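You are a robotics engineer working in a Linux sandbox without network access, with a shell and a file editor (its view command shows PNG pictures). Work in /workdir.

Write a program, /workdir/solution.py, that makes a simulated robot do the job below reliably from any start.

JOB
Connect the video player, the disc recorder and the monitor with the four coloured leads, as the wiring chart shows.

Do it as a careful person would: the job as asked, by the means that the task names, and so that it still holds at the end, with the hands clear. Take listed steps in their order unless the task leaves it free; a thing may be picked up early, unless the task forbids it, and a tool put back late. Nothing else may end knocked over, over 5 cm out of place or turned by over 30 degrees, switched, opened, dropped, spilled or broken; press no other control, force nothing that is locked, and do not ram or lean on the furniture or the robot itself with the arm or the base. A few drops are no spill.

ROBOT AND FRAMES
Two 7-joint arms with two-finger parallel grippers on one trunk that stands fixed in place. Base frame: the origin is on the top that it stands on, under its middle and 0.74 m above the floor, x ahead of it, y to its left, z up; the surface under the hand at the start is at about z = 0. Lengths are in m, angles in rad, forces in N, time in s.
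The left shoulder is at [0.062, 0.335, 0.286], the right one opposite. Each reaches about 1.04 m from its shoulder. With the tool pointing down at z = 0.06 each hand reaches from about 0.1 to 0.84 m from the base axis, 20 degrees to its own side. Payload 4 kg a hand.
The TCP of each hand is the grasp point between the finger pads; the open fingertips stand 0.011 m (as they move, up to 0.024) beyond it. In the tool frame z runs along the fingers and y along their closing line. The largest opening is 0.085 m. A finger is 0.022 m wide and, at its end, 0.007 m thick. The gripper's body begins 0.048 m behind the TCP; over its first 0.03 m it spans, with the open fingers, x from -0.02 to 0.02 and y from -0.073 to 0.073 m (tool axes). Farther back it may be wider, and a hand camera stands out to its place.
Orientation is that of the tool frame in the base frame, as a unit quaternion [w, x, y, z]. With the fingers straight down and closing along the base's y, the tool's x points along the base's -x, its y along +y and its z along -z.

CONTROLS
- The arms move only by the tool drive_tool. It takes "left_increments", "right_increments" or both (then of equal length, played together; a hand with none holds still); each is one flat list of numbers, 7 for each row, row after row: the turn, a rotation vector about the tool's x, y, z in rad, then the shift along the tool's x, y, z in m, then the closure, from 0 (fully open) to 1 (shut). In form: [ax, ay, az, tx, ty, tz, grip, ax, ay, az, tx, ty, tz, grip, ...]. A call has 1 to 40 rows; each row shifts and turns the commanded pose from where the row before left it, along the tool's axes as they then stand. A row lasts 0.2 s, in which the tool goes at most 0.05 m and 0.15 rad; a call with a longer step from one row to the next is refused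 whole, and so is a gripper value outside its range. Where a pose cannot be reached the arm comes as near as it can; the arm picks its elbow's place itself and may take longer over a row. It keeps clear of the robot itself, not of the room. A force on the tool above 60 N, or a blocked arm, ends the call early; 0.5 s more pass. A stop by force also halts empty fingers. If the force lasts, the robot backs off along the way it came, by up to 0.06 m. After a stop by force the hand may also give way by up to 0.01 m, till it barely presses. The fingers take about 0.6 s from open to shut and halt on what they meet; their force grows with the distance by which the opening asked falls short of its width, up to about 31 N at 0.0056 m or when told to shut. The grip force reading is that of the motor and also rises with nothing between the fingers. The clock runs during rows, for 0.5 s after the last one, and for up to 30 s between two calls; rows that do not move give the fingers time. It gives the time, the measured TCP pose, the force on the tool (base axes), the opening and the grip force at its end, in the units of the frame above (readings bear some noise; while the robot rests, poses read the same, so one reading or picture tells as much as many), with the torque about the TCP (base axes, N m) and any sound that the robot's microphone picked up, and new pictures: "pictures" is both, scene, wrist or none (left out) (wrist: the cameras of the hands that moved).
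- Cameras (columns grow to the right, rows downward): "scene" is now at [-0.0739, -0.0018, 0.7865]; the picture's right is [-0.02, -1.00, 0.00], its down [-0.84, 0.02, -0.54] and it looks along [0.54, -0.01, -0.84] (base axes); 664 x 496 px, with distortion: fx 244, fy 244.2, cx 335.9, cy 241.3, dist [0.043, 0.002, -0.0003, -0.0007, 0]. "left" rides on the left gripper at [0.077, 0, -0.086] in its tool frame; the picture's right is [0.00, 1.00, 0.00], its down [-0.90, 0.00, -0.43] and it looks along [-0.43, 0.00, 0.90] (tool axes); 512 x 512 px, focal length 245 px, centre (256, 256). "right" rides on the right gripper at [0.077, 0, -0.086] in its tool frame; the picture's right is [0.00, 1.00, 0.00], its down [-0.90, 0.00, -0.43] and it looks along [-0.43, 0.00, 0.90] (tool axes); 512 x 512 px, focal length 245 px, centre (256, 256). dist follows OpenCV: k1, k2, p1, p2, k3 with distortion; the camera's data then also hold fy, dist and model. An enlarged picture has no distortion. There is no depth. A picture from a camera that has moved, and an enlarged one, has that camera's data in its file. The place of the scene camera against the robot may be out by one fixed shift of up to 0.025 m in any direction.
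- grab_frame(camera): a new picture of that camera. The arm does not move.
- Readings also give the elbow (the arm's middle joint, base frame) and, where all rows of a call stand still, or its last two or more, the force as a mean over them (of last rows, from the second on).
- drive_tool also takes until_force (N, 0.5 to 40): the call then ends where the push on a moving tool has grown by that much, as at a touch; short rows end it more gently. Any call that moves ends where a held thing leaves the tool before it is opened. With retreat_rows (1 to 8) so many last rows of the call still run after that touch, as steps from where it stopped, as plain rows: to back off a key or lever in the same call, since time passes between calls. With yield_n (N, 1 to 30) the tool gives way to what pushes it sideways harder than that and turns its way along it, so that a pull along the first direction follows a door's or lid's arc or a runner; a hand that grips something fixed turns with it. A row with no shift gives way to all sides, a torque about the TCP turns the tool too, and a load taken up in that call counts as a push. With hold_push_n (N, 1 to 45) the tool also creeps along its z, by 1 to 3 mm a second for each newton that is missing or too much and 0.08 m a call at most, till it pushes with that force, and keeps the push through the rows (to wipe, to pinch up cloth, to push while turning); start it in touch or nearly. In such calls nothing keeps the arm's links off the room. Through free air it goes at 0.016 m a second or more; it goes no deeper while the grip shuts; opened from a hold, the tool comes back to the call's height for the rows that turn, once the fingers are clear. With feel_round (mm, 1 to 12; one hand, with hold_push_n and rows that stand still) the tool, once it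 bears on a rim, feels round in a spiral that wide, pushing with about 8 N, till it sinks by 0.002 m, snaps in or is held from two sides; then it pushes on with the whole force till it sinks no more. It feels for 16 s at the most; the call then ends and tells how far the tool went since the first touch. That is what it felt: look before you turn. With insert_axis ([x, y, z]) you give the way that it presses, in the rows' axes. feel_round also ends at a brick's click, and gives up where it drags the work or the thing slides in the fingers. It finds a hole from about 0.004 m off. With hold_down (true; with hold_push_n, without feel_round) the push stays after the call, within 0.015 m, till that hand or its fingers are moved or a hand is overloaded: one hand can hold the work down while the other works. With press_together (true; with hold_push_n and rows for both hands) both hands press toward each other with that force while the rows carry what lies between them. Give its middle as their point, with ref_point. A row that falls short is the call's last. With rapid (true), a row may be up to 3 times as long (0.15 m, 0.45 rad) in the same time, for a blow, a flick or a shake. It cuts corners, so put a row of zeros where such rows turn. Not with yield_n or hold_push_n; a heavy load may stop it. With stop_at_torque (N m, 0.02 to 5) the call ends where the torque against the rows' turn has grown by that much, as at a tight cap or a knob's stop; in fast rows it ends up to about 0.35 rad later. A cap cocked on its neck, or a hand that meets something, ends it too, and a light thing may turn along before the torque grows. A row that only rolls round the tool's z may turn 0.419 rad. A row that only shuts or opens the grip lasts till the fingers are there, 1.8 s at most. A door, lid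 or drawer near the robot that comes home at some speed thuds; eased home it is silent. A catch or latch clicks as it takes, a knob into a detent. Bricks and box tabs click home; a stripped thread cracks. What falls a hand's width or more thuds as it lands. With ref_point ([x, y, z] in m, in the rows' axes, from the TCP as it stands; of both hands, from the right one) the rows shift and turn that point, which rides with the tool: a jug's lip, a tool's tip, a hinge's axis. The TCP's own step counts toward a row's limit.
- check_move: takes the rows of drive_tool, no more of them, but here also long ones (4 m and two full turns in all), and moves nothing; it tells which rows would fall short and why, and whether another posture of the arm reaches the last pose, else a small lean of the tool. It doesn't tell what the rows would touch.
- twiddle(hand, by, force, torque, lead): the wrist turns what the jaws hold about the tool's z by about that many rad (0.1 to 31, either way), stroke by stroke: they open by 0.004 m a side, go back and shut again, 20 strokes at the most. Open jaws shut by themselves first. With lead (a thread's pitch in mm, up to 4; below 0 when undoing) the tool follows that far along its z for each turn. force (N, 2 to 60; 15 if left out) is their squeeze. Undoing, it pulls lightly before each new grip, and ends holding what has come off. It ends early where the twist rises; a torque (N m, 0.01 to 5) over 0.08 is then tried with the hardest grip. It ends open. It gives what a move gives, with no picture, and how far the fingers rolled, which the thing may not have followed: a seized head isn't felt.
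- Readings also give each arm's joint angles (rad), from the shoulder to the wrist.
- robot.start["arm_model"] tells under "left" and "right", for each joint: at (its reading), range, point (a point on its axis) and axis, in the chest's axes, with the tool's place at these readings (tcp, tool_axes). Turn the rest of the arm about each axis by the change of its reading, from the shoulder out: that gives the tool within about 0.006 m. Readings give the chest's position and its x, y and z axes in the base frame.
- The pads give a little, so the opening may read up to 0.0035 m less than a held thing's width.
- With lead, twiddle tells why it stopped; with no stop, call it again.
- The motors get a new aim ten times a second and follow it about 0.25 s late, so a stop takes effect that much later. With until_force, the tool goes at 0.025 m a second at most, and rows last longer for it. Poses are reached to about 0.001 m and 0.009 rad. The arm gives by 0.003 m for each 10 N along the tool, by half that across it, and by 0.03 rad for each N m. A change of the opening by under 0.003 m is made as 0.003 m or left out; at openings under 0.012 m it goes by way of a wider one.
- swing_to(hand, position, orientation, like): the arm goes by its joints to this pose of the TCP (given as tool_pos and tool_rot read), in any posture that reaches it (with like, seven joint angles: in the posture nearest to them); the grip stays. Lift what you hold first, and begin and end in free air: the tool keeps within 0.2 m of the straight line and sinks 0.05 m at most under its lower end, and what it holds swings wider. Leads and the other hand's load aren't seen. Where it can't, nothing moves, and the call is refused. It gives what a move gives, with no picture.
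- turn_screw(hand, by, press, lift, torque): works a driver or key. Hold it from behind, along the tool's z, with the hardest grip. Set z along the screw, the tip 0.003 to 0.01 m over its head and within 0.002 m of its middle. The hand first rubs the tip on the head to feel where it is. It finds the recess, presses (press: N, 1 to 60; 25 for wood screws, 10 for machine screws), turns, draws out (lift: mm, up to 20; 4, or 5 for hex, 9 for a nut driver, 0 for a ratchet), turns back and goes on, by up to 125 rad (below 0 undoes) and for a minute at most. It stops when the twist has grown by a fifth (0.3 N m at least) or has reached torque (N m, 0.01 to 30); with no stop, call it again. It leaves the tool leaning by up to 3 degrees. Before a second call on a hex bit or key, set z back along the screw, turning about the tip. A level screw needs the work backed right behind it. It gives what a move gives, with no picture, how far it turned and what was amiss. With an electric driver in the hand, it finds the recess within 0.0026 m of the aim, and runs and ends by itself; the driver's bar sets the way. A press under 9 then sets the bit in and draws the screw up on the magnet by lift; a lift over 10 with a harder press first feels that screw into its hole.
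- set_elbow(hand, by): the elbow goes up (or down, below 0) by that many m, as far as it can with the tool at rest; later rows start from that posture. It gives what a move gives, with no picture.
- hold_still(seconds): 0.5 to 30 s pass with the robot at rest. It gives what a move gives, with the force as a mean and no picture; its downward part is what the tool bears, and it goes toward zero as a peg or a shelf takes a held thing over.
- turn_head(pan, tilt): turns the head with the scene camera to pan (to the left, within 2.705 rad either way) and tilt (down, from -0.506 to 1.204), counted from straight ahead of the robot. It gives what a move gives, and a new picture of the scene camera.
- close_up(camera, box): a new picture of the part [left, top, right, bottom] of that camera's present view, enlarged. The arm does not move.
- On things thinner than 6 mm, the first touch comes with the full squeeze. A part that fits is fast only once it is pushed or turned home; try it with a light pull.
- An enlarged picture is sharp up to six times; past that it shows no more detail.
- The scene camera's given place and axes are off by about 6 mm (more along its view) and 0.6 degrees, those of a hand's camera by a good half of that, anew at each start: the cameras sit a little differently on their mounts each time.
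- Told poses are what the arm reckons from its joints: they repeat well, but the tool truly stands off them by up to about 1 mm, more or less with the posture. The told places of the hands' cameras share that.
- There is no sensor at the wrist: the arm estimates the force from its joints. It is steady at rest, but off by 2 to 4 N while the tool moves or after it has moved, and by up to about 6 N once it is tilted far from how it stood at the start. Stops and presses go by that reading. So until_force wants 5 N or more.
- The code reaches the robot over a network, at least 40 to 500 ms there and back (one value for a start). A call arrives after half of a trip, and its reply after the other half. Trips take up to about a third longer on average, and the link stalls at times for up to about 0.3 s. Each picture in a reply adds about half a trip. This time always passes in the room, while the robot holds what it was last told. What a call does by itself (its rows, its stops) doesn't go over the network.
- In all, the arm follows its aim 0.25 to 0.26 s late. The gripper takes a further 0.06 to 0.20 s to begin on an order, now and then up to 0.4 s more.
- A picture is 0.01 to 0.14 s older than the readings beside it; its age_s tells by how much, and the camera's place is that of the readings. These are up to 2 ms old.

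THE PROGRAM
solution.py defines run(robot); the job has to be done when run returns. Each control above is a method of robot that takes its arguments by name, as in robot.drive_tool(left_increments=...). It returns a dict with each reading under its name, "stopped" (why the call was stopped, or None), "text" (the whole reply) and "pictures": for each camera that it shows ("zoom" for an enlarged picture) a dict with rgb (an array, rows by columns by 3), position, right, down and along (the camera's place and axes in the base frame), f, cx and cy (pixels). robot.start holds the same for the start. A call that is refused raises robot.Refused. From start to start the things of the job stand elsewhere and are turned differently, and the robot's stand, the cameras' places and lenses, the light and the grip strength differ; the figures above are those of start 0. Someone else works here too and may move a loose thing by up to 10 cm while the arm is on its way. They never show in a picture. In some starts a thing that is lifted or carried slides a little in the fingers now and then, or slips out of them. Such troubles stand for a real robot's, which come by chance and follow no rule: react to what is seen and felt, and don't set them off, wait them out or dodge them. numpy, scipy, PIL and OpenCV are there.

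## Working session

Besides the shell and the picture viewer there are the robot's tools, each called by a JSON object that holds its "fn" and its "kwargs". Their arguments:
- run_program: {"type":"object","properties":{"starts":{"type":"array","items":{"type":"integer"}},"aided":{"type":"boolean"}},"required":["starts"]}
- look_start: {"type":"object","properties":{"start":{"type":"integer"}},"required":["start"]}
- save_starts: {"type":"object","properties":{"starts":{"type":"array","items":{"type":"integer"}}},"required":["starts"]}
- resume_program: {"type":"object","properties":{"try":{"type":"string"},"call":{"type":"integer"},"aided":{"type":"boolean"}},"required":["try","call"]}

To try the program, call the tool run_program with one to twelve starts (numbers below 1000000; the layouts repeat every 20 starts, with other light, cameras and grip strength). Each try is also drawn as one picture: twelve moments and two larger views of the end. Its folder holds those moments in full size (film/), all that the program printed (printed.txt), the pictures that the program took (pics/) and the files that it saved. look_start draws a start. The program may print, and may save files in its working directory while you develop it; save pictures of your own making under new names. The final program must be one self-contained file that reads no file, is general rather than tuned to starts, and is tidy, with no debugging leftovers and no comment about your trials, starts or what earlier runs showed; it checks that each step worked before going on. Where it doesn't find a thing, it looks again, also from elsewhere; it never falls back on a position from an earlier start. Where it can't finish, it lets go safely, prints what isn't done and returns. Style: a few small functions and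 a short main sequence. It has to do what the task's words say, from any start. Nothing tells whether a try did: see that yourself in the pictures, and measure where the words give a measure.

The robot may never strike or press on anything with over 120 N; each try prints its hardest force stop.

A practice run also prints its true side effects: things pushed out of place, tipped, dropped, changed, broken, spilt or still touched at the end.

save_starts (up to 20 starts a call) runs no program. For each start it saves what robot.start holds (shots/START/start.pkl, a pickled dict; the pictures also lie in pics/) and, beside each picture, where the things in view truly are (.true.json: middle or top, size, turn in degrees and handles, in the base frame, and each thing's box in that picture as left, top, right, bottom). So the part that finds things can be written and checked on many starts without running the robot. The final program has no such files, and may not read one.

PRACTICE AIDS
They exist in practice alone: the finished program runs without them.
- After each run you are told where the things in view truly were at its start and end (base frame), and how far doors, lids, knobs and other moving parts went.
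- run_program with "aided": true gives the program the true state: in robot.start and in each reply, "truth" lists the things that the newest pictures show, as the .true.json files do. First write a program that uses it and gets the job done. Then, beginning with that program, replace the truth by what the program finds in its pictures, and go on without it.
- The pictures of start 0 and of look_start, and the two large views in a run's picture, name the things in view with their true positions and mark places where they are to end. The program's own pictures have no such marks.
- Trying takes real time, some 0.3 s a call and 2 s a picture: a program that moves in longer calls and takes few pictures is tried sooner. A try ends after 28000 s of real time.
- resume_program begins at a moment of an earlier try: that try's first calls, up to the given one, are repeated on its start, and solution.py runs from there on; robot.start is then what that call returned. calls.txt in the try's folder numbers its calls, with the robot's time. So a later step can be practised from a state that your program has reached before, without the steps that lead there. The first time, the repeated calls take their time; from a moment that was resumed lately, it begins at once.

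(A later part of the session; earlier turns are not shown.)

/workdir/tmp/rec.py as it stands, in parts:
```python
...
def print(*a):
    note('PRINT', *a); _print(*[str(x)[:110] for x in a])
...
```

{"fn": "run_program", "kwargs": {"starts": [300,301,302,303,304,305,306,307,308,309,310,313], "aided": false}}

```text
start 300: the program ran to its end; ended at 751 s after 304 calls; force stops 0; side effects: none; picture: runs/046_start300/film.png
truly, at the start (base frame, m): yellow lead middle [0.397, 0.128, 0.003]; yellow plug middle [0.379, 0.35, 0.006], turned 5.0 degrees; yellow plug middle [0.427, -0.092, 0.006], turned -169.0 degrees; white lead middle [0.407, -0.053, 0.004]; white plug middle [0.433, 0.152, 0.006], turned -162.0 degrees; white plug middle [0.356, -0.264, 0.006], turned 1.0 degrees; red lead middle [0.369, -0.023, 0.003]; red plug middle [0.372, 0.196, 0.006], turned -16.0 degrees; red plug middle [0.414, -0.24, 0.006], turned -169.0 degrees; blue lead middle [0.24, -0.124, 0.003]; blue plug middle [0.215, 0.098, 0.006], turned 7.0 degrees; blue plug middle [0.261, -0.346, 0.006], turned -175.0 degrees; video player middle [0.585, 0.27, 0.05], turned -90.0 degrees; disc recorder middle [0.585, -0.075, 0.055], turned -90.0 degrees; video monitor middle [0.585, -0.344, 0.117], turned -89.0 degrees
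truly, at the end (base frame, m): yellow lead middle [0.362, 0.129, 0.022]; yellow plug middle [0.463, 0.23, 0.042], turned -91.0 degrees; yellow plug middle [0.463, 0.03, 0.042], turned 90.0 degrees; white lead middle [0.376, 0.044, 0.02]; white plug middle [0.463, 0.18, 0.042], turned 90.0 degrees; white plug middle [0.463, -0.02, 0.042], turned -90.0 degrees; red lead middle [0.363, 0.007, 0.025]; red plug middle [0.463, 0.13, 0.042], turned -90.0 degrees; red plug middle [0.463, -0.07, 0.042], turned -90.0 degrees; blue lead middle [0.374, -0.153, 0.025]; blue plug middle [0.463, -0.135, 0.042], turned -90.0 degrees; blue plug middle [0.462, -0.275, 0.042], turned -91.0 degrees; video monitor middle [0.585, -0.344, 0.117], turned -89.0 degrees; video player middle [0.585, 0.27, 0.05], turned -90.0 degrees
Setback: there is no room for the fingers at the yellow plug

start 301: the program ran to its end; ended at 730 s after 283 calls; force stops 0; side effects: none; picture: runs/046_start301/film.png
truly, at the start (base frame, m): yellow lead middle [0.413, 0.111, 0.003]; yellow plug middle [0.369, 0.327, 0.006], turned 17.0 degrees; yellow plug middle [0.424, -0.111, 0.006], turned -177.0 degrees; white lead middle [0.385, 0.015, 0.003]; white plug middle [0.371, 0.237, 0.006], turned 1.0 degrees; white plug middle [0.408, -0.205, 0.006], turned -175.0 degrees; red lead middle [0.3, 0.111, 0.003]; red plug middle [0.298, 0.333, 0.006], turned 1.0 degrees; red plug middle [0.298, -0.112, 0.006], turned 179.0 degrees; blue lead middle [0.199, -0.011, 0.003]; blue plug middle [0.189, 0.211, 0.006], turned 3.0 degrees; blue plug middle [0.204, -0.234, 0.006], turned -179.0 degrees; video monitor middle [0.55, -0.351, 0.117], turned -91.0 degrees; disc recorder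 middle [0.571, -0.076, 0.055], turned -92.0 degrees; video player middle [0.552, 0.272, 0.05], turned -92.0 degrees
truly, at the end (base frame, m): yellow lead middle [0.336, 0.126, 0.028]; yellow plug middle [0.428, 0.236, 0.042], turned -92.0 degrees; yellow plug middle [0.453, 0.034, 0.042], turned -92.0 degrees; white lead middle [0.329, 0.084, 0.022]; white plug middle [0.427, 0.186, 0.042], turned 87.0 degrees; white plug middle [0.451, -0.016, 0.042], turned -91.0 degrees; red lead middle [0.332, 0.052, 0.02]; red plug middle [0.425, 0.136, 0.042], turned 87.0 degrees; red plug middle [0.449, -0.066, 0.042], turned -95.0 degrees; blue lead middle [0.322, -0.2, 0.021]; blue plug middle [0.447, -0.131, 0.042], turned -29.0 degrees; blue plug middle [0.429, -0.279, 0.042], turned -92.0 degrees; video monitor middle [0.55, -0.351, 0.117], turned -91.0 degrees; video player middle [0.552, 0.272, 0.05], turned -92.0 degrees

start 302: the program ran to its end; ended at 571 s after 267 calls; force stops 0; side effects: none; picture: runs/046_start302/film.png
truly, at the start (base frame, m): yellow lead middle [0.408, 0.133, 0.003]; yellow plug middle [0.382, 0.354, 0.006], turned 7.0 degrees; yellow plug middle [0.429, -0.089, 0.006], turned -174.0 degrees; white lead middle [0.337, 0.056, 0.003]; white plug middle [0.365, 0.278, 0.006], turned -7.0 degrees; white plug middle [0.305, -0.164, 0.006], turned 172.0 degrees; red lead middle [0.275, -0.046, 0.003]; red plug middle [0.311, 0.174, 0.006], turned -9.0 degrees; red plug middle [0.236, -0.266, 0.006], turned 169.0 degrees; blue lead middle [0.215, -0.058, 0.003]; blue plug middle [0.244, 0.163, 0.006], turned -7.0 degrees; blue plug middle [0.182, -0.279, 0.006], turned 171.0 degrees; disc recorder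 middle [0.569, -0.08, 0.055], turned -88.0 degrees; video monitor middle [0.527, -0.384, 0.117], turned -110.0 degrees; video player middle [0.562, 0.28, 0.05], turned -84.0 degrees
truly, at the end (base frame, m): yellow lead middle [0.334, 0.121, 0.023]; yellow plug middle [0.444, 0.228, 0.042], turned -85.0 degrees; yellow plug middle [0.444, 0.021, 0.042], turned -89.0 degrees; white lead middle [0.337, 0.07, 0.023]; white plug middle [0.449, 0.178, 0.042], turned -83.0 degrees; white plug middle [0.446, -0.029, 0.042], turned -89.0 degrees; red lead middle [0.34, 0.022, 0.025]; red plug middle [0.454, 0.128, 0.042], turned -81.0 degrees; red plug middle [0.448, -0.079, 0.042], turned -89.0 degrees; blue lead middle [0.326, -0.198, 0.022]; blue plug middle [0.45, -0.143, 0.042], turned -88.0 degrees; blue plug middle [0.436, -0.276, 0.042], turned -114.0 degrees; video monitor middle [0.527, -0.384, 0.117], turned -110.0 degrees; video player middle [0.562, 0.28, 0.05], turned -84.0 degrees

start 303: the program ran to its end; ended at 587 s after 264 calls; force stops 0; side effects: none; picture: runs/046_start303/film.png
truly, at the start (base frame, m): yellow lead middle [0.381, 0.233, 0.003]; yellow plug middle [0.397, 0.456, 0.006], turned -4.0 degrees; yellow plug middle [0.36, 0.011, 0.006], turned 175.0 degrees; white lead middle [0.279, 0.052, 0.003]; white plug middle [0.249, 0.273, 0.006], turned 8.0 degrees; white plug middle [0.305, -0.169, 0.006], turned -173.0 degrees; red lead middle [0.25, 0.137, 0.003]; red plug middle [0.214, 0.357, 0.006], turned 10.0 degrees; red plug middle [0.282, -0.084, 0.006], turned -172.0 degrees; blue lead middle [0.183, 0.006, 0.003]; blue plug middle [0.182, 0.229, 0.006], turned 0.0 degrees; blue plug middle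 [0.18, -0.217, 0.006], turned 179.0 degrees; disc recorder middle [0.566, 0.025, 0.055], turned -88.0 degrees; video player middle [0.568, 0.372, 0.05], turned -83.0 degrees; video monitor middle [0.504, -0.25, 0.117], turned -98.0 degrees
truly, at the end (base frame, m): yellow lead middle [0.334, 0.213, 0.021]; yellow plug middle [0.451, 0.318, 0.042], turned -82.0 degrees; yellow plug middle [0.44, 0.126, 0.042], turned 121.0 degrees; white lead middle [0.338, 0.169, 0.021]; white plug middle [0.457, 0.268, 0.042], turned -81.0 degrees; white plug middle [0.442, 0.076, 0.042], turned -94.0 degrees; red lead middle [0.341, 0.123, 0.025]; red plug middle [0.463, 0.219, 0.042], turned -81.0 degrees; red plug middle [0.444, 0.026, 0.042], turned -89.0 degrees; blue lead middle [0.304, -0.085, 0.022]; blue plug middle [0.446, -0.039, 0.042], turned -86.0 degrees; blue plug middle [0.395, -0.163, 0.042], turned -102.0 degrees; video monitor middle [0.505, -0.25, 0.117], turned -99.0 degrees; video player middle [0.568, 0.372, 0.05], turned -83.0 degrees

start 304: the program ran to its end; ended at 617 s after 257 calls; force stops 0; side effects: none; picture: runs/046_start304/film.png
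truly, at the start (base frame, m): yellow lead middle [0.332, 0.111, 0.003]; yellow plug middle [0.274, 0.326, 0.006], turned 15.0 degrees; yellow plug middle [0.385, -0.105, 0.006], turned -166.0 degrees; white lead middle [0.248, 0.073, 0.003]; white plug middle [0.234, 0.296, 0.006], turned 4.0 degrees; white plug middle [0.257, -0.15, 0.006], turned -178.0 degrees; red lead middle [0.272, -0.001, 0.003]; red plug middle [0.263, 0.222, 0.006], turned 3.0 degrees; red plug middle [0.278, -0.224, 0.006], turned -179.0 degrees; blue lead middle [0.179, 0.05, 0.003]; blue plug middle [0.188, 0.273, 0.006], turned -2.0 degrees; blue plug middle [0.165, -0.173, 0.006], turned 176.0 degrees; video monitor middle [0.501, -0.349, 0.117], turned -100.0 degrees; disc recorder middle [0.535, -0.075, 0.055], turned -90.0 degrees; video player middle [0.522, 0.268, 0.05], turned -94.0 degrees
truly, at the end (base frame, m): yellow lead middle [0.296, 0.133, 0.021]; yellow plug middle [0.398, 0.236, 0.042], turned 83.0 degrees; yellow plug middle [0.413, 0.03, 0.042], turned -92.0 degrees; white lead middle [0.294, 0.081, 0.022]; white plug middle [0.395, 0.186, 0.042], turned -91.0 degrees; white plug middle [0.413, -0.02, 0.042], turned -90.0 degrees; red lead middle [0.293, 0.031, 0.02]; red plug middle [0.391, 0.136, 0.042], turned 85.0 degrees; red plug middle [0.413, -0.07, 0.042], turned -94.0 degrees; blue lead middle [0.285, -0.188, 0.022]; blue plug middle [0.413, -0.135, 0.042], turned -88.0 degrees; blue plug middle [0.393, -0.26, 0.042], turned -106.0 degrees; video monitor middle [0.501, -0.349, 0.117], turned -100.0 degrees; video player middle [0.522, 0.268, 0.05], turned -94.0 degrees; disc recorder middle [0.535, -0.075, 0.055], turned -90.0 degrees

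start 305: the program ran to its end; ended at 583 s after 253 calls; force stops 0; side effects: none; picture: runs/046_start305/film.png
truly, at the start (base frame, m): yellow lead middle [0.409, 0.029, 0.003]; yellow plug middle [0.393, 0.252, 0.006], turned 4.0 degrees; yellow plug middle [0.42, -0.194, 0.006], turned -177.0 degrees; white lead middle [0.369, 0.11, 0.003]; white plug middle [0.367, 0.333, 0.006], turned 0.0 degrees; white plug middle [0.366, -0.113, 0.006], turned 179.0 degrees; red lead middle [0.337, -0.055, 0.003]; red plug middle [0.299, 0.164, 0.006], turned 10.0 degrees; red plug middle [0.372, -0.276, 0.006], turned -172.0 degrees; blue lead middle [0.213, 0.093, 0.003]; blue plug middle [0.206, 0.316, 0.006], turned 2.0 degrees; blue plug middle [0.217, -0.13, 0.006], turned -179.0 degrees; video monitor middle [0.584, -0.339, 0.117], turned -90.0 degrees; disc recorder middle [0.585, -0.075, 0.055], turned -90.0 degrees; video player middle [0.559, 0.279, 0.05], turned -87.0 degrees
truly, at the end (base frame, m): yellow lead middle [0.345, 0.112, 0.028]; yellow plug middle [0.439, 0.232, 0.042], turned -87.0 degrees; yellow plug middle [0.463, 0.03, 0.042], turned -90.0 degrees; white lead middle [0.342, 0.08, 0.022]; white plug middle [0.442, 0.182, 0.042], turned 92.0 degrees; white plug middle [0.463, -0.02, 0.042], turned -91.0 degrees; red lead middle [0.343, 0.026, 0.022]; red plug middle [0.445, 0.132, 0.042], turned -66.0 degrees; red plug middle [0.463, -0.07, 0.042], turned -90.0 degrees; blue lead middle [0.348, -0.203, 0.021]; blue plug middle [0.463, -0.135, 0.042], turned 94.0 degrees; blue plug middle [0.467, -0.265, 0.042], turned 89.0 degrees; video monitor middle [0.587, -0.338, 0.117], turned -91.0 degrees; video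 player middle [0.559, 0.279, 0.05], turned -87.0 degrees

start 306: the program ran to its end; ended at 742 s after 365 calls; force stops 0; side effects: none; picture: runs/046_start306/film.png
truly, at the start (base frame, m): yellow lead middle [0.355, 0.061, 0.003]; yellow plug middle [0.391, 0.281, 0.006], turned -9.0 degrees; yellow plug middle [0.32, -0.16, 0.006], turned 174.0 degrees; white lead middle [0.4, 0.104, 0.003]; white plug middle [0.437, 0.324, 0.006], turned -10.0 degrees; white plug middle [0.358, -0.115, 0.006], turned 169.0 degrees; red lead middle [0.299, -0.003, 0.003]; red plug middle [0.317, 0.219, 0.006], turned -2.0 degrees; red plug middle [0.272, -0.225, 0.006], turned 173.0 degrees; blue lead middle [0.268, -0.026, 0.003]; blue plug middle [0.207, 0.188, 0.006], turned 16.0 degrees; blue plug middle [0.327, -0.24, 0.006], turned -162.0 degrees; video player middle [0.582, 0.263, 0.05], turned -92.0 degrees; disc recorder middle [0.569, -0.078, 0.055], turned -90.0 degrees; video monitor middle [0.578, -0.338, 0.117], turned -91.0 degrees
truly, at the end (base frame, m): yellow lead middle [0.372, 0.09, 0.019]; yellow plug middle [0.459, 0.228, 0.042], turned 87.0 degrees; yellow plug middle [0.447, 0.026, 0.042], turned -24.0 degrees; white lead middle [0.342, 0.082, 0.02]; white plug middle [0.457, 0.178, 0.042], turned -93.0 degrees; white plug middle [0.447, -0.023, 0.042], turned -91.0 degrees; red lead middle [0.364, 0.046, 0.024]; red plug middle [0.455, 0.128, 0.042], turned -69.0 degrees; red plug middle [0.447, -0.073, 0.042], turned -93.0 degrees; blue lead middle [0.388, -0.129, 0.035]; blue plug middle [0.447, -0.138, 0.042], turned -90.0 degrees; blue plug middle [0.457, -0.265, 0.042], turned -93.0 degrees; video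 monitor middle [0.578, -0.338, 0.117], turned -91.0 degrees; video player middle [0.582, 0.263, 0.05], turned -92.0 degrees
Setback: the right hand does not hold what it should
Setback: the recorder's red socket is not before the plug
Setback: the lead in the right hand is caught on something
Setback: there is no room for the fingers at the yellow plug

start 307: the program ran to its end; ended at 677 s after 310 calls; force stops 0; side effects: none; picture: runs/046_start307/film.png
truly, at the start (base frame, m): yellow lead middle [0.369, 0.058, 0.003]; yellow plug middle [0.356, 0.28, 0.006], turned 3.0 degrees; yellow plug middle [0.377, -0.165, 0.006], turned -178.0 degrees; white lead middle [0.416, 0.173, 0.003]; white plug middle [0.403, 0.396, 0.006], turned 3.0 degrees; white plug middle [0.424, -0.05, 0.006], turned -178.0 degrees; red lead middle [0.319, -0.055, 0.003]; red plug middle [0.296, 0.166, 0.006], turned 7.0 degrees; red plug middle [0.339, -0.278, 0.006], turned -175.0 degrees; blue lead middle [0.174, -0.041, 0.003]; blue plug middle [0.221, 0.177, 0.006], turned -12.0 degrees; blue plug middle [0.124, -0.258, 0.006], turned 167.0 degrees; disc recorder middle [0.577, -0.075, 0.055], turned -87.0 degrees; video monitor middle [0.578, -0.35, 0.117], turned -92.0 degrees; video player middle [0.557, 0.264, 0.05], turned -88.0 degrees
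truly, at the end (base frame, m): yellow lead middle [0.333, 0.114, 0.021]; yellow plug middle [0.437, 0.22, 0.042], turned -85.0 degrees; yellow plug middle [0.45, 0.025, 0.042], turned -103.0 degrees; white lead middle [0.352, 0.057, 0.028]; white plug middle [0.438, 0.171, 0.042], turned 91.0 degrees; white plug middle [0.453, -0.025, 0.042], turned -87.0 degrees; red lead middle [0.339, 0.007, 0.021]; red plug middle [0.44, 0.12, 0.042], turned -85.0 degrees; red plug middle [0.455, -0.075, 0.042], turned -89.0 degrees; blue lead middle [0.361, -0.163, 0.024]; blue plug middle [0.458, -0.14, 0.042], turned -85.0 degrees; blue plug middle [0.462, -0.273, 0.042], turned 87.0 degrees; video monitor middle [0.58, -0.349, 0.117], turned -93.0 degrees; video player middle [0.557, 0.264, 0.05], turned -88.0 degrees
Setback: there is no room for the fingers at the white plug

start 308: the program ran to its end; ended at 609 s after 259 calls; force stops 0; side effects: none; picture: runs/046_start308/film.png
truly, at the start (base frame, m): yellow lead middle [0.372, 0.23, 0.003]; yellow plug middle [0.351, 0.452, 0.006], turned 6.0 degrees; yellow plug middle [0.389, 0.008, 0.006], turned -176.0 degrees; white lead middle [0.235, 0.047, 0.004]; white plug middle [0.269, 0.267, 0.006], turned -5.0 degrees; white plug middle [0.195, -0.172, 0.006], turned 170.0 degrees; red lead middle [0.247, 0.117, 0.003]; red plug middle [0.245, 0.34, 0.006], turned 1.0 degrees; red plug middle [0.25, -0.106, 0.006], turned 179.0 degrees; blue lead middle [0.151, 0.053, 0.003]; blue plug middle [0.188, 0.273, 0.006], turned -9.0 degrees; blue plug middle [0.111, -0.166, 0.006], turned 169.0 degrees; video player middle [0.539, 0.311, 0.05], turned -90.0 degrees; disc recorder middle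 [0.53, -0.028, 0.055], turned -92.0 degrees; video monitor middle [0.463, -0.323, 0.117], turned -114.0 degrees
truly, at the end (base frame, m): yellow lead middle [0.307, 0.178, 0.021]; yellow plug middle [0.417, 0.271, 0.042], turned 89.0 degrees; yellow plug middle [0.412, 0.081, 0.042], turned 87.0 degrees; white lead middle [0.326, 0.083, 0.027]; white plug middle [0.417, 0.221, 0.042], turned -89.0 degrees; white plug middle [0.41, 0.031, 0.042], turned -103.0 degrees; red lead middle [0.304, 0.063, 0.021]; red plug middle [0.418, 0.171, 0.042], turned -89.0 degrees; red plug middle [0.408, -0.019, 0.042], turned -93.0 degrees; blue lead middle [0.296, -0.092, 0.02]; blue plug middle [0.406, -0.084, 0.042], turned 88.0 degrees; blue plug middle [0.379, -0.21, 0.042], turned 67.0 degrees; video monitor middle [0.463, -0.323, 0.117], turned -114.0 degrees; video player middle [0.539, 0.311, 0.05], turned -90.0 degrees

start 309: the program ran to its end; ended at 760 s after 301 calls; force stops 0; side effects: none; picture: runs/046_start309/film.png
truly, at the start (base frame, m): yellow lead middle [0.365, 0.193, 0.003]; yellow plug middle [0.386, 0.415, 0.006], turned -5.0 degrees; yellow plug middle [0.341, -0.028, 0.006], turned 174.0 degrees; white lead middle [0.289, 0.211, 0.003]; white plug middle [0.288, 0.434, 0.006], turned 0.0 degrees; white plug middle [0.286, -0.012, 0.006], turned 179.0 degrees; red lead middle [0.168, 0.047, 0.003]; red plug middle [0.208, 0.265, 0.006], turned -6.0 degrees; red plug middle [0.121, -0.171, 0.006], turned 168.0 degrees; blue lead middle [0.165, 0.174, 0.003]; blue plug middle [0.184, -0.048, 0.006], turned -172.0 degrees; video player middle [0.535, 0.37, 0.05], turned -90.0 degrees; disc recorder middle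 [0.526, 0.017, 0.055], turned -92.0 degrees; video monitor middle [0.509, -0.257, 0.117], turned -98.0 degrees
truly, at the end (base frame, m): yellow lead middle [0.3, 0.229, 0.021]; yellow plug middle [0.413, 0.33, 0.042], turned 87.0 degrees; yellow plug middle [0.407, 0.125, 0.042], turned -96.0 degrees; white lead middle [0.299, 0.18, 0.02]; white plug middle [0.413, 0.28, 0.042], turned 85.0 degrees; white plug middle [0.405, 0.075, 0.042], turned -101.0 degrees; red lead middle [0.314, 0.095, 0.025]; red plug middle [0.413, 0.23, 0.042], turned -85.0 degrees; red plug middle [0.404, 0.025, 0.042], turned -92.0 degrees; blue lead middle [0.291, -0.076, 0.018]; blue plug middle [0.402, -0.04, 0.042], turned 88.0 degrees; blue plug middle [0.4, -0.169, 0.042], turned 82.0 degrees; video monitor middle [0.51, -0.257, 0.117], turned -99.0 degrees; video player middle [0.535, 0.37, 0.05], turned -90.0 degrees
Setback: there is no room for the fingers at the blue plug

start 310: the program ran to its end; ended at 675 s after 273 calls; force stops 0; side effects: none; picture: runs/046_start310/film.png
truly, at the start (base frame, m): yellow lead middle [0.391, 0.114, 0.003]; yellow plug middle [0.37, 0.336, 0.006], turned 4.0 degrees; yellow plug middle [0.41, -0.108, 0.006], turned -175.0 degrees; white lead middle [0.401, 0.006, 0.003]; white plug middle [0.425, 0.227, 0.006], turned -6.0 degrees; white plug middle [0.372, -0.216, 0.006], turned 172.0 degrees; red lead middle [0.26, 0.054, 0.003]; red plug middle [0.223, 0.274, 0.006], turned 10.0 degrees; red plug middle [0.293, -0.166, 0.006], turned -172.0 degrees; blue lead middle [0.193, -0.16, 0.003]; blue plug middle [0.189, 0.062, 0.006], turned 1.0 degrees; blue plug middle [0.193, -0.384, 0.006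], turned 180.0 degrees; disc recorder middle [0.567, -0.083, 0.055], turned -89.0 degrees; video monitor middle [0.571, -0.352, 0.117], turned -96.0 degrees; video player middle [0.587, 0.266, 0.05], turned -89.0 degrees
truly, at the end (base frame, m): yellow lead middle [0.348, 0.106, 0.022]; yellow plug middle [0.465, 0.224, 0.042], turned 85.0 degrees; yellow plug middle [0.443, 0.019, 0.042], turned 98.0 degrees; white lead middle [0.346, 0.073, 0.021]; white plug middle [0.466, 0.174, 0.042], turned -89.0 degrees; white plug middle [0.444, -0.031, 0.042], turned -92.0 degrees; red lead middle [0.351, 0.044, 0.025]; red plug middle [0.467, 0.124, 0.042], turned -87.0 degrees; red plug middle [0.445, -0.081, 0.042], turned -89.0 degrees; blue lead middle [0.333, -0.212, 0.022]; blue plug middle [0.446, -0.146, 0.042], turned -90.0 degrees; blue plug middle [0.457, -0.27, 0.042], turned -104.0 degrees; video monitor middle [0.571, -0.352, 0.117], turned -96.0 degrees; video player middle [0.587, 0.266, 0.05], turned -89.0 degrees

start 313: the program ran to its end; ended at 793 s after 338 calls; force stops 0; side effects: none; picture: runs/046_start313/film.png
truly, at the start (base frame, m): yellow lead middle [0.302, 0.054, 0.003]; yellow plug middle [0.292, 0.277, 0.006], turned 3.0 degrees; yellow plug middle [0.307, -0.169, 0.006], turned -179.0 degrees; white lead middle [0.253, 0.059, 0.003]; white plug middle [0.237, 0.281, 0.006], turned 4.0 degrees; white plug middle [0.266, -0.164, 0.006], turned -177.0 degrees; red lead middle [0.155, -0.004, 0.003]; red plug middle [0.118, 0.216, 0.006], turned 11.0 degrees; red plug middle [0.189, -0.224, 0.006], turned -172.0 degrees; blue lead middle [0.14, -0.211, 0.003]; blue plug middle [0.158, 0.011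, 0.006], turned -174.0 degrees; blue plug middle [0.119, -0.433, 0.006], turned 172.0 degrees; video monitor middle [0.426, -0.453, 0.117], turned -96.0 degrees; disc recorder middle [0.468, -0.18, 0.055], turned -90.0 degrees; video player middle [0.459, 0.177, 0.05], turned -82.0 degrees; leaflet middle [0.734, -0.1, 0.133], turned 90.0 degrees
truly, at the end (base frame, m): yellow lead middle [0.233, 0.017, 0.021]; yellow plug middle [0.344, 0.12, 0.042], turned -79.0 degrees; yellow plug middle [0.346, -0.076, 0.042], turned -91.0 degrees; white lead middle [0.239, -0.018, 0.024]; white plug middle [0.352, 0.07, 0.042], turned 95.0 degrees; white plug middle [0.346, -0.126, 0.042], turned -90.0 degrees; red lead middle [0.24, -0.079, 0.022]; red plug middle [0.359, 0.021, 0.042], turned -70.0 degrees; red plug middle [0.346, -0.176, 0.042], turned -92.0 degrees; blue lead middle [0.212, -0.296, 0.024]; blue plug middle [0.346, -0.241, 0.042], turned -91.0 degrees; blue plug middle [0.312, -0.37, 0.042], turned -98.0 degrees; video monitor middle [0.426, -0.453, 0.117], turned -96.0 degrees; video player middle [0.459, 0.177, 0.05], turned -82.0 degrees; disc recorder middle [0.468, -0.18, 0.055], turned -90.0 degrees
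Setback: there is no room for the fingers at the blue plug
```

```bash
cd /workdir; cat > tmp/seat046.py <<'E'
import numpy as np
# start: (player, recorder, monitor as x, y, turn), plugs in the order yp yr wp wr rp rr br bm
D={300:([(.585,.27,-90),(.585,-.075,-90),(.585,-.344,-89)],[(.463,.23),(.463,.03),(.463,.18),(.463,-.02),(.463,.13),(.463,-.07),(.463,-.135),(.462,-.275)]),
301:([(.552,.272,-92),(.571,-.076,-92),(.55,-.351,-91)],[(.428,.236),(.453,.034),(.427,.186),(.451,-.016),(.425,.136),(.449,-.066),(.447,-.131),(.429,-.279)]),
302:([(.562,.28,-84),(.569,-.08,-88),(.527,-.384,-110)],[(.444,.228),(.444,.021),(.449,.178),(.446,-.029),(.454,.128),(.448,-.079),(.45,-.143),(.436,-.276)]),
303:([(.568,.372,-83),(.566,.025,-88),(.505,-.25,-99)],[(.451,.318),(.44,.126),(.457,.268),(.442,.076),(.463,.219),(.444,.026),(.446,-.039),(.395,-.163)]),
304:([(.522,.268,-94),(.535,-.075,-90),(.501,-.349,-100)],[(.398,.236),(.413,.03),(.395,.186),(.413,-.02),(.391,.136),(.413,-.07),(.413,-.135),(.393,-.26)]),
305:([(.559,.279,-87),(.585,-.075,-90),(.587,-.338,-91)],[(.439,.232),(.463,.03),(.442,.182),(.463,-.02),(.445,.132),(.463,-.07),(.463,-.135),(.467,-.265)]),
306:([(.582,.263,-92),(.569,-.078,-90),(.578,-.338,-91)],[(.459,.228),(.447,.026),(.457,.178),(.447,-.023),(.455,.128),(.447,-.073),(.447,-.138),(.457,-.265)]),
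307:([(.557,.264,-88),(.577,-.075,-87),(.58,-.349,-93)],[(.437,.22),(.45,.025),(.438,.171),(.453,-.025),(.44,.12),(.455,-.075),(.458,-.14),(.462,-.273)]),
308:([(.539,.311,-90),(.53,-.028,-92),(.463,-.323,-114)],[(.417,.271),(.412,.081),(.417,.221),(.41,.031),(.418,.171),(.408,-.019),(.406,-.084),(.379,-.21)]),
309:([(.535,.37,-90),(.526,.017,-92),(.51,-.257,-99)],[(.413,.33),(.407,.125),(.413,.28),(.405,.075),(.413,.23),(.404,.025),(.402,-.04),(.4,-.169)]),
310:([(.587,.266,-89),(.567,-.083,-89),(.571,-.352,-96)],[(.465,.224),(.443,.019),(.466,.174),(.444,-.031),(.467,.124),(.445,-.081),(.446,-.146),(.457,-.27)]),
313:([(.459,.177,-82),(.468,-.18,-90),(.426,-.453,-96)],[(.344,.12),(.346,-.076),(.352,.07),(.346,-.126),(.359,.021),(.346,-.176),(.346,-.241),(.312,-.37)])}
S=[(0,-.04),(1,.105),(0,-.09),(1,.055),(0,-.14),(1,.005),(1,-.06),(2,.07)]
for s,(dev,pl) in D.items():
    out=[]
    for (i,y),p in zip(S,pl):
        h=np.radians(dev[i][2]+90); R=np.array([[np.cos(h),-np.sin(h)],[np.sin(h),np.cos(h)]])
        out.append(((np.array(p)-dev[i][:2])@R-[-.122,y])*1000)
    print(s,'depth off (mm)',np.round(np.array(out)[:,0],1),'worst sideways',np.abs(out)[:,1].max().round(1))
E
python tmp/seat046.py; ls runs/046_start306 runs/046_start306/film; python - <<'E'
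import cv2,glob,numpy as np
ims=[]
for s in [300,301,302,303,304,305,306,307,308,309,310,313]:
    im=cv2.imread(f'/workdir/runs/046_start{s}/film.png'); 
    if s==300: print(im.shape)
E
```

```text
300 depth off (mm) [0.  0.  0.  0.  0.  0.  0.  0.2] worst sideways 1.1
301 depth off (mm) [-0.7  0.2  0.1 -0.  -0.2 -0.3 -0.  -0.2] worst sideways 0.8
302 depth off (mm) [-0.8  0.6 -1.   0.9 -1.3  1.1  0.9 -0.5] worst sideways 1.2
303 depth off (mm) [-0.7 -0.4 -0.8 -0.1 -0.9  0.1 -0.2 -0.3] worst sideways 1.3
304 depth off (mm) [ 0.5 -0.   1.  -0.   0.5 -0.  -0.   0.2] worst sideways 1.1
305 depth off (mm) [-0.3  0.   0.1  0.   0.5  0.   0.   0.7] worst sideways 0.9
306 depth off (mm) [ 0.3  0.   0.   0.  -0.2  0.   0.  -0.3] worst sideways 1.0
307 depth off (mm) [ 0.5  0.4 -0.2  0.8  0.   0.2 -0.2  0.2] worst sideways 1.5
308 depth off (mm) [-0.   0.3 -0.   0.   1.  -0.2  0.  -0.7] worst sideways 0.9
309 depth off (mm) [-0.  -0.7 -0.  -1.  -0.  -0.2  0.1 -0.4] worst sideways 1.3
310 depth off (mm) [-0.7 -0.2 -0.6 -0.1 -0.5  0.1 -0.1  0.1] worst sideways 0.9
313 depth off (mm) [ 0.2 -0.   1.1 -0.   1.3 -0.  -0.  -0.1] worst sideways 1.1
runs/046_start306:
calls.txt
film
film.png
pics
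printed.txt
solution.py

runs/046_start306/film:
00_0s.png
01_27s.png
02_74s.png
03_106s.png
04_134s.png
05_173s.png
06_246s.png
07_311s.png
08_387s.png
09_481s.png
10_665s.png
11_742s.png
(1000, 1280, 3)
```

View /workdir/runs/046_start306/film.png

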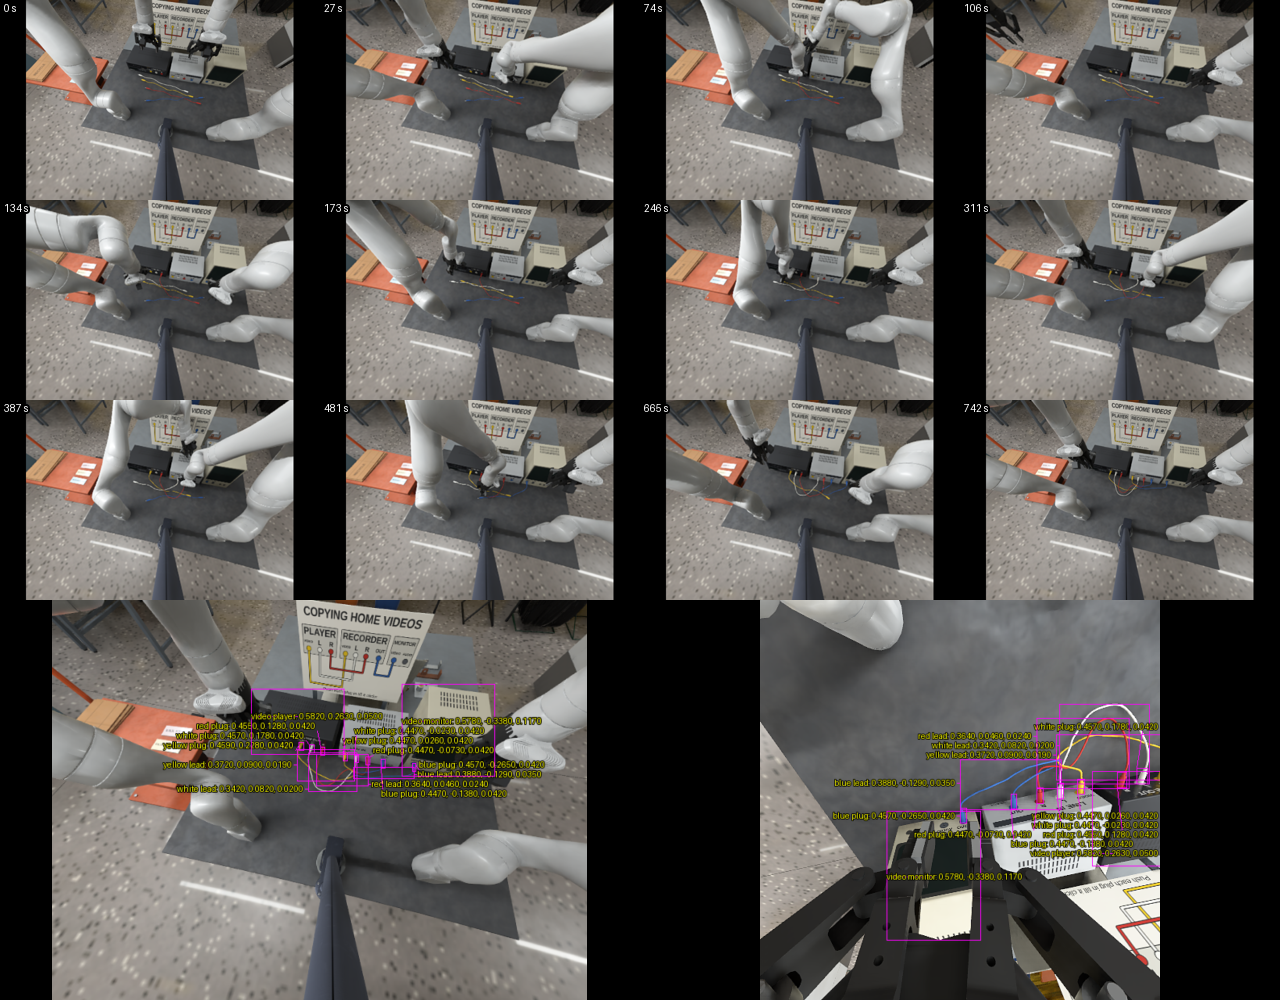

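```bash
cd /workdir; cmp solution.py runs/046_start306/solution.py && echo same; cat tmp/zs.py; ls runs/046_start306/pics | grep -c png; ls runs/046_start306/pics | grep zoom.png | tr '\n' ' '; python tmp/zs.py 046_start306
```

```text
same
import cv2,glob,numpy as np,json,sys
ims=[]
for run in sys.argv[1:]:
    for f in sorted(glob.glob(f'runs/{run}/pics/*zoom*.png')):
        im=cv2.resize(cv2.imread(f),(300,300),interpolation=cv2.INTER_AREA)
        cv2.putText(im,run[9:]+' '+f.split('/')[-1][:3],(5,290),0,0.6,(0,255,0),2); ims.append(im)
k=min(6,len(ims))
while len(ims)%k: ims.append(ims[0]*0)
cv2.imwrite('tmp/o.png',np.vstack([np.hstack(ims[i:i+k]) for i in range(0,len(ims),k)]))
81
031_zoom.png 048_zoom.png 064_zoom.png 093_zoom.png 112_zoom.png 129_zoom.png 143_zoom.png 159_zoom.png 172_zoom.png 187_zoom.png 210_zoom.png 226_zoom.png 240_zoom.png 259_zoom.png 272_zoom.png 289_zoom.png 302_zoom.png 330_zoom.png 344_zoom.png 356_zoom.png 378_zoom.png 395_zoom.png 
```

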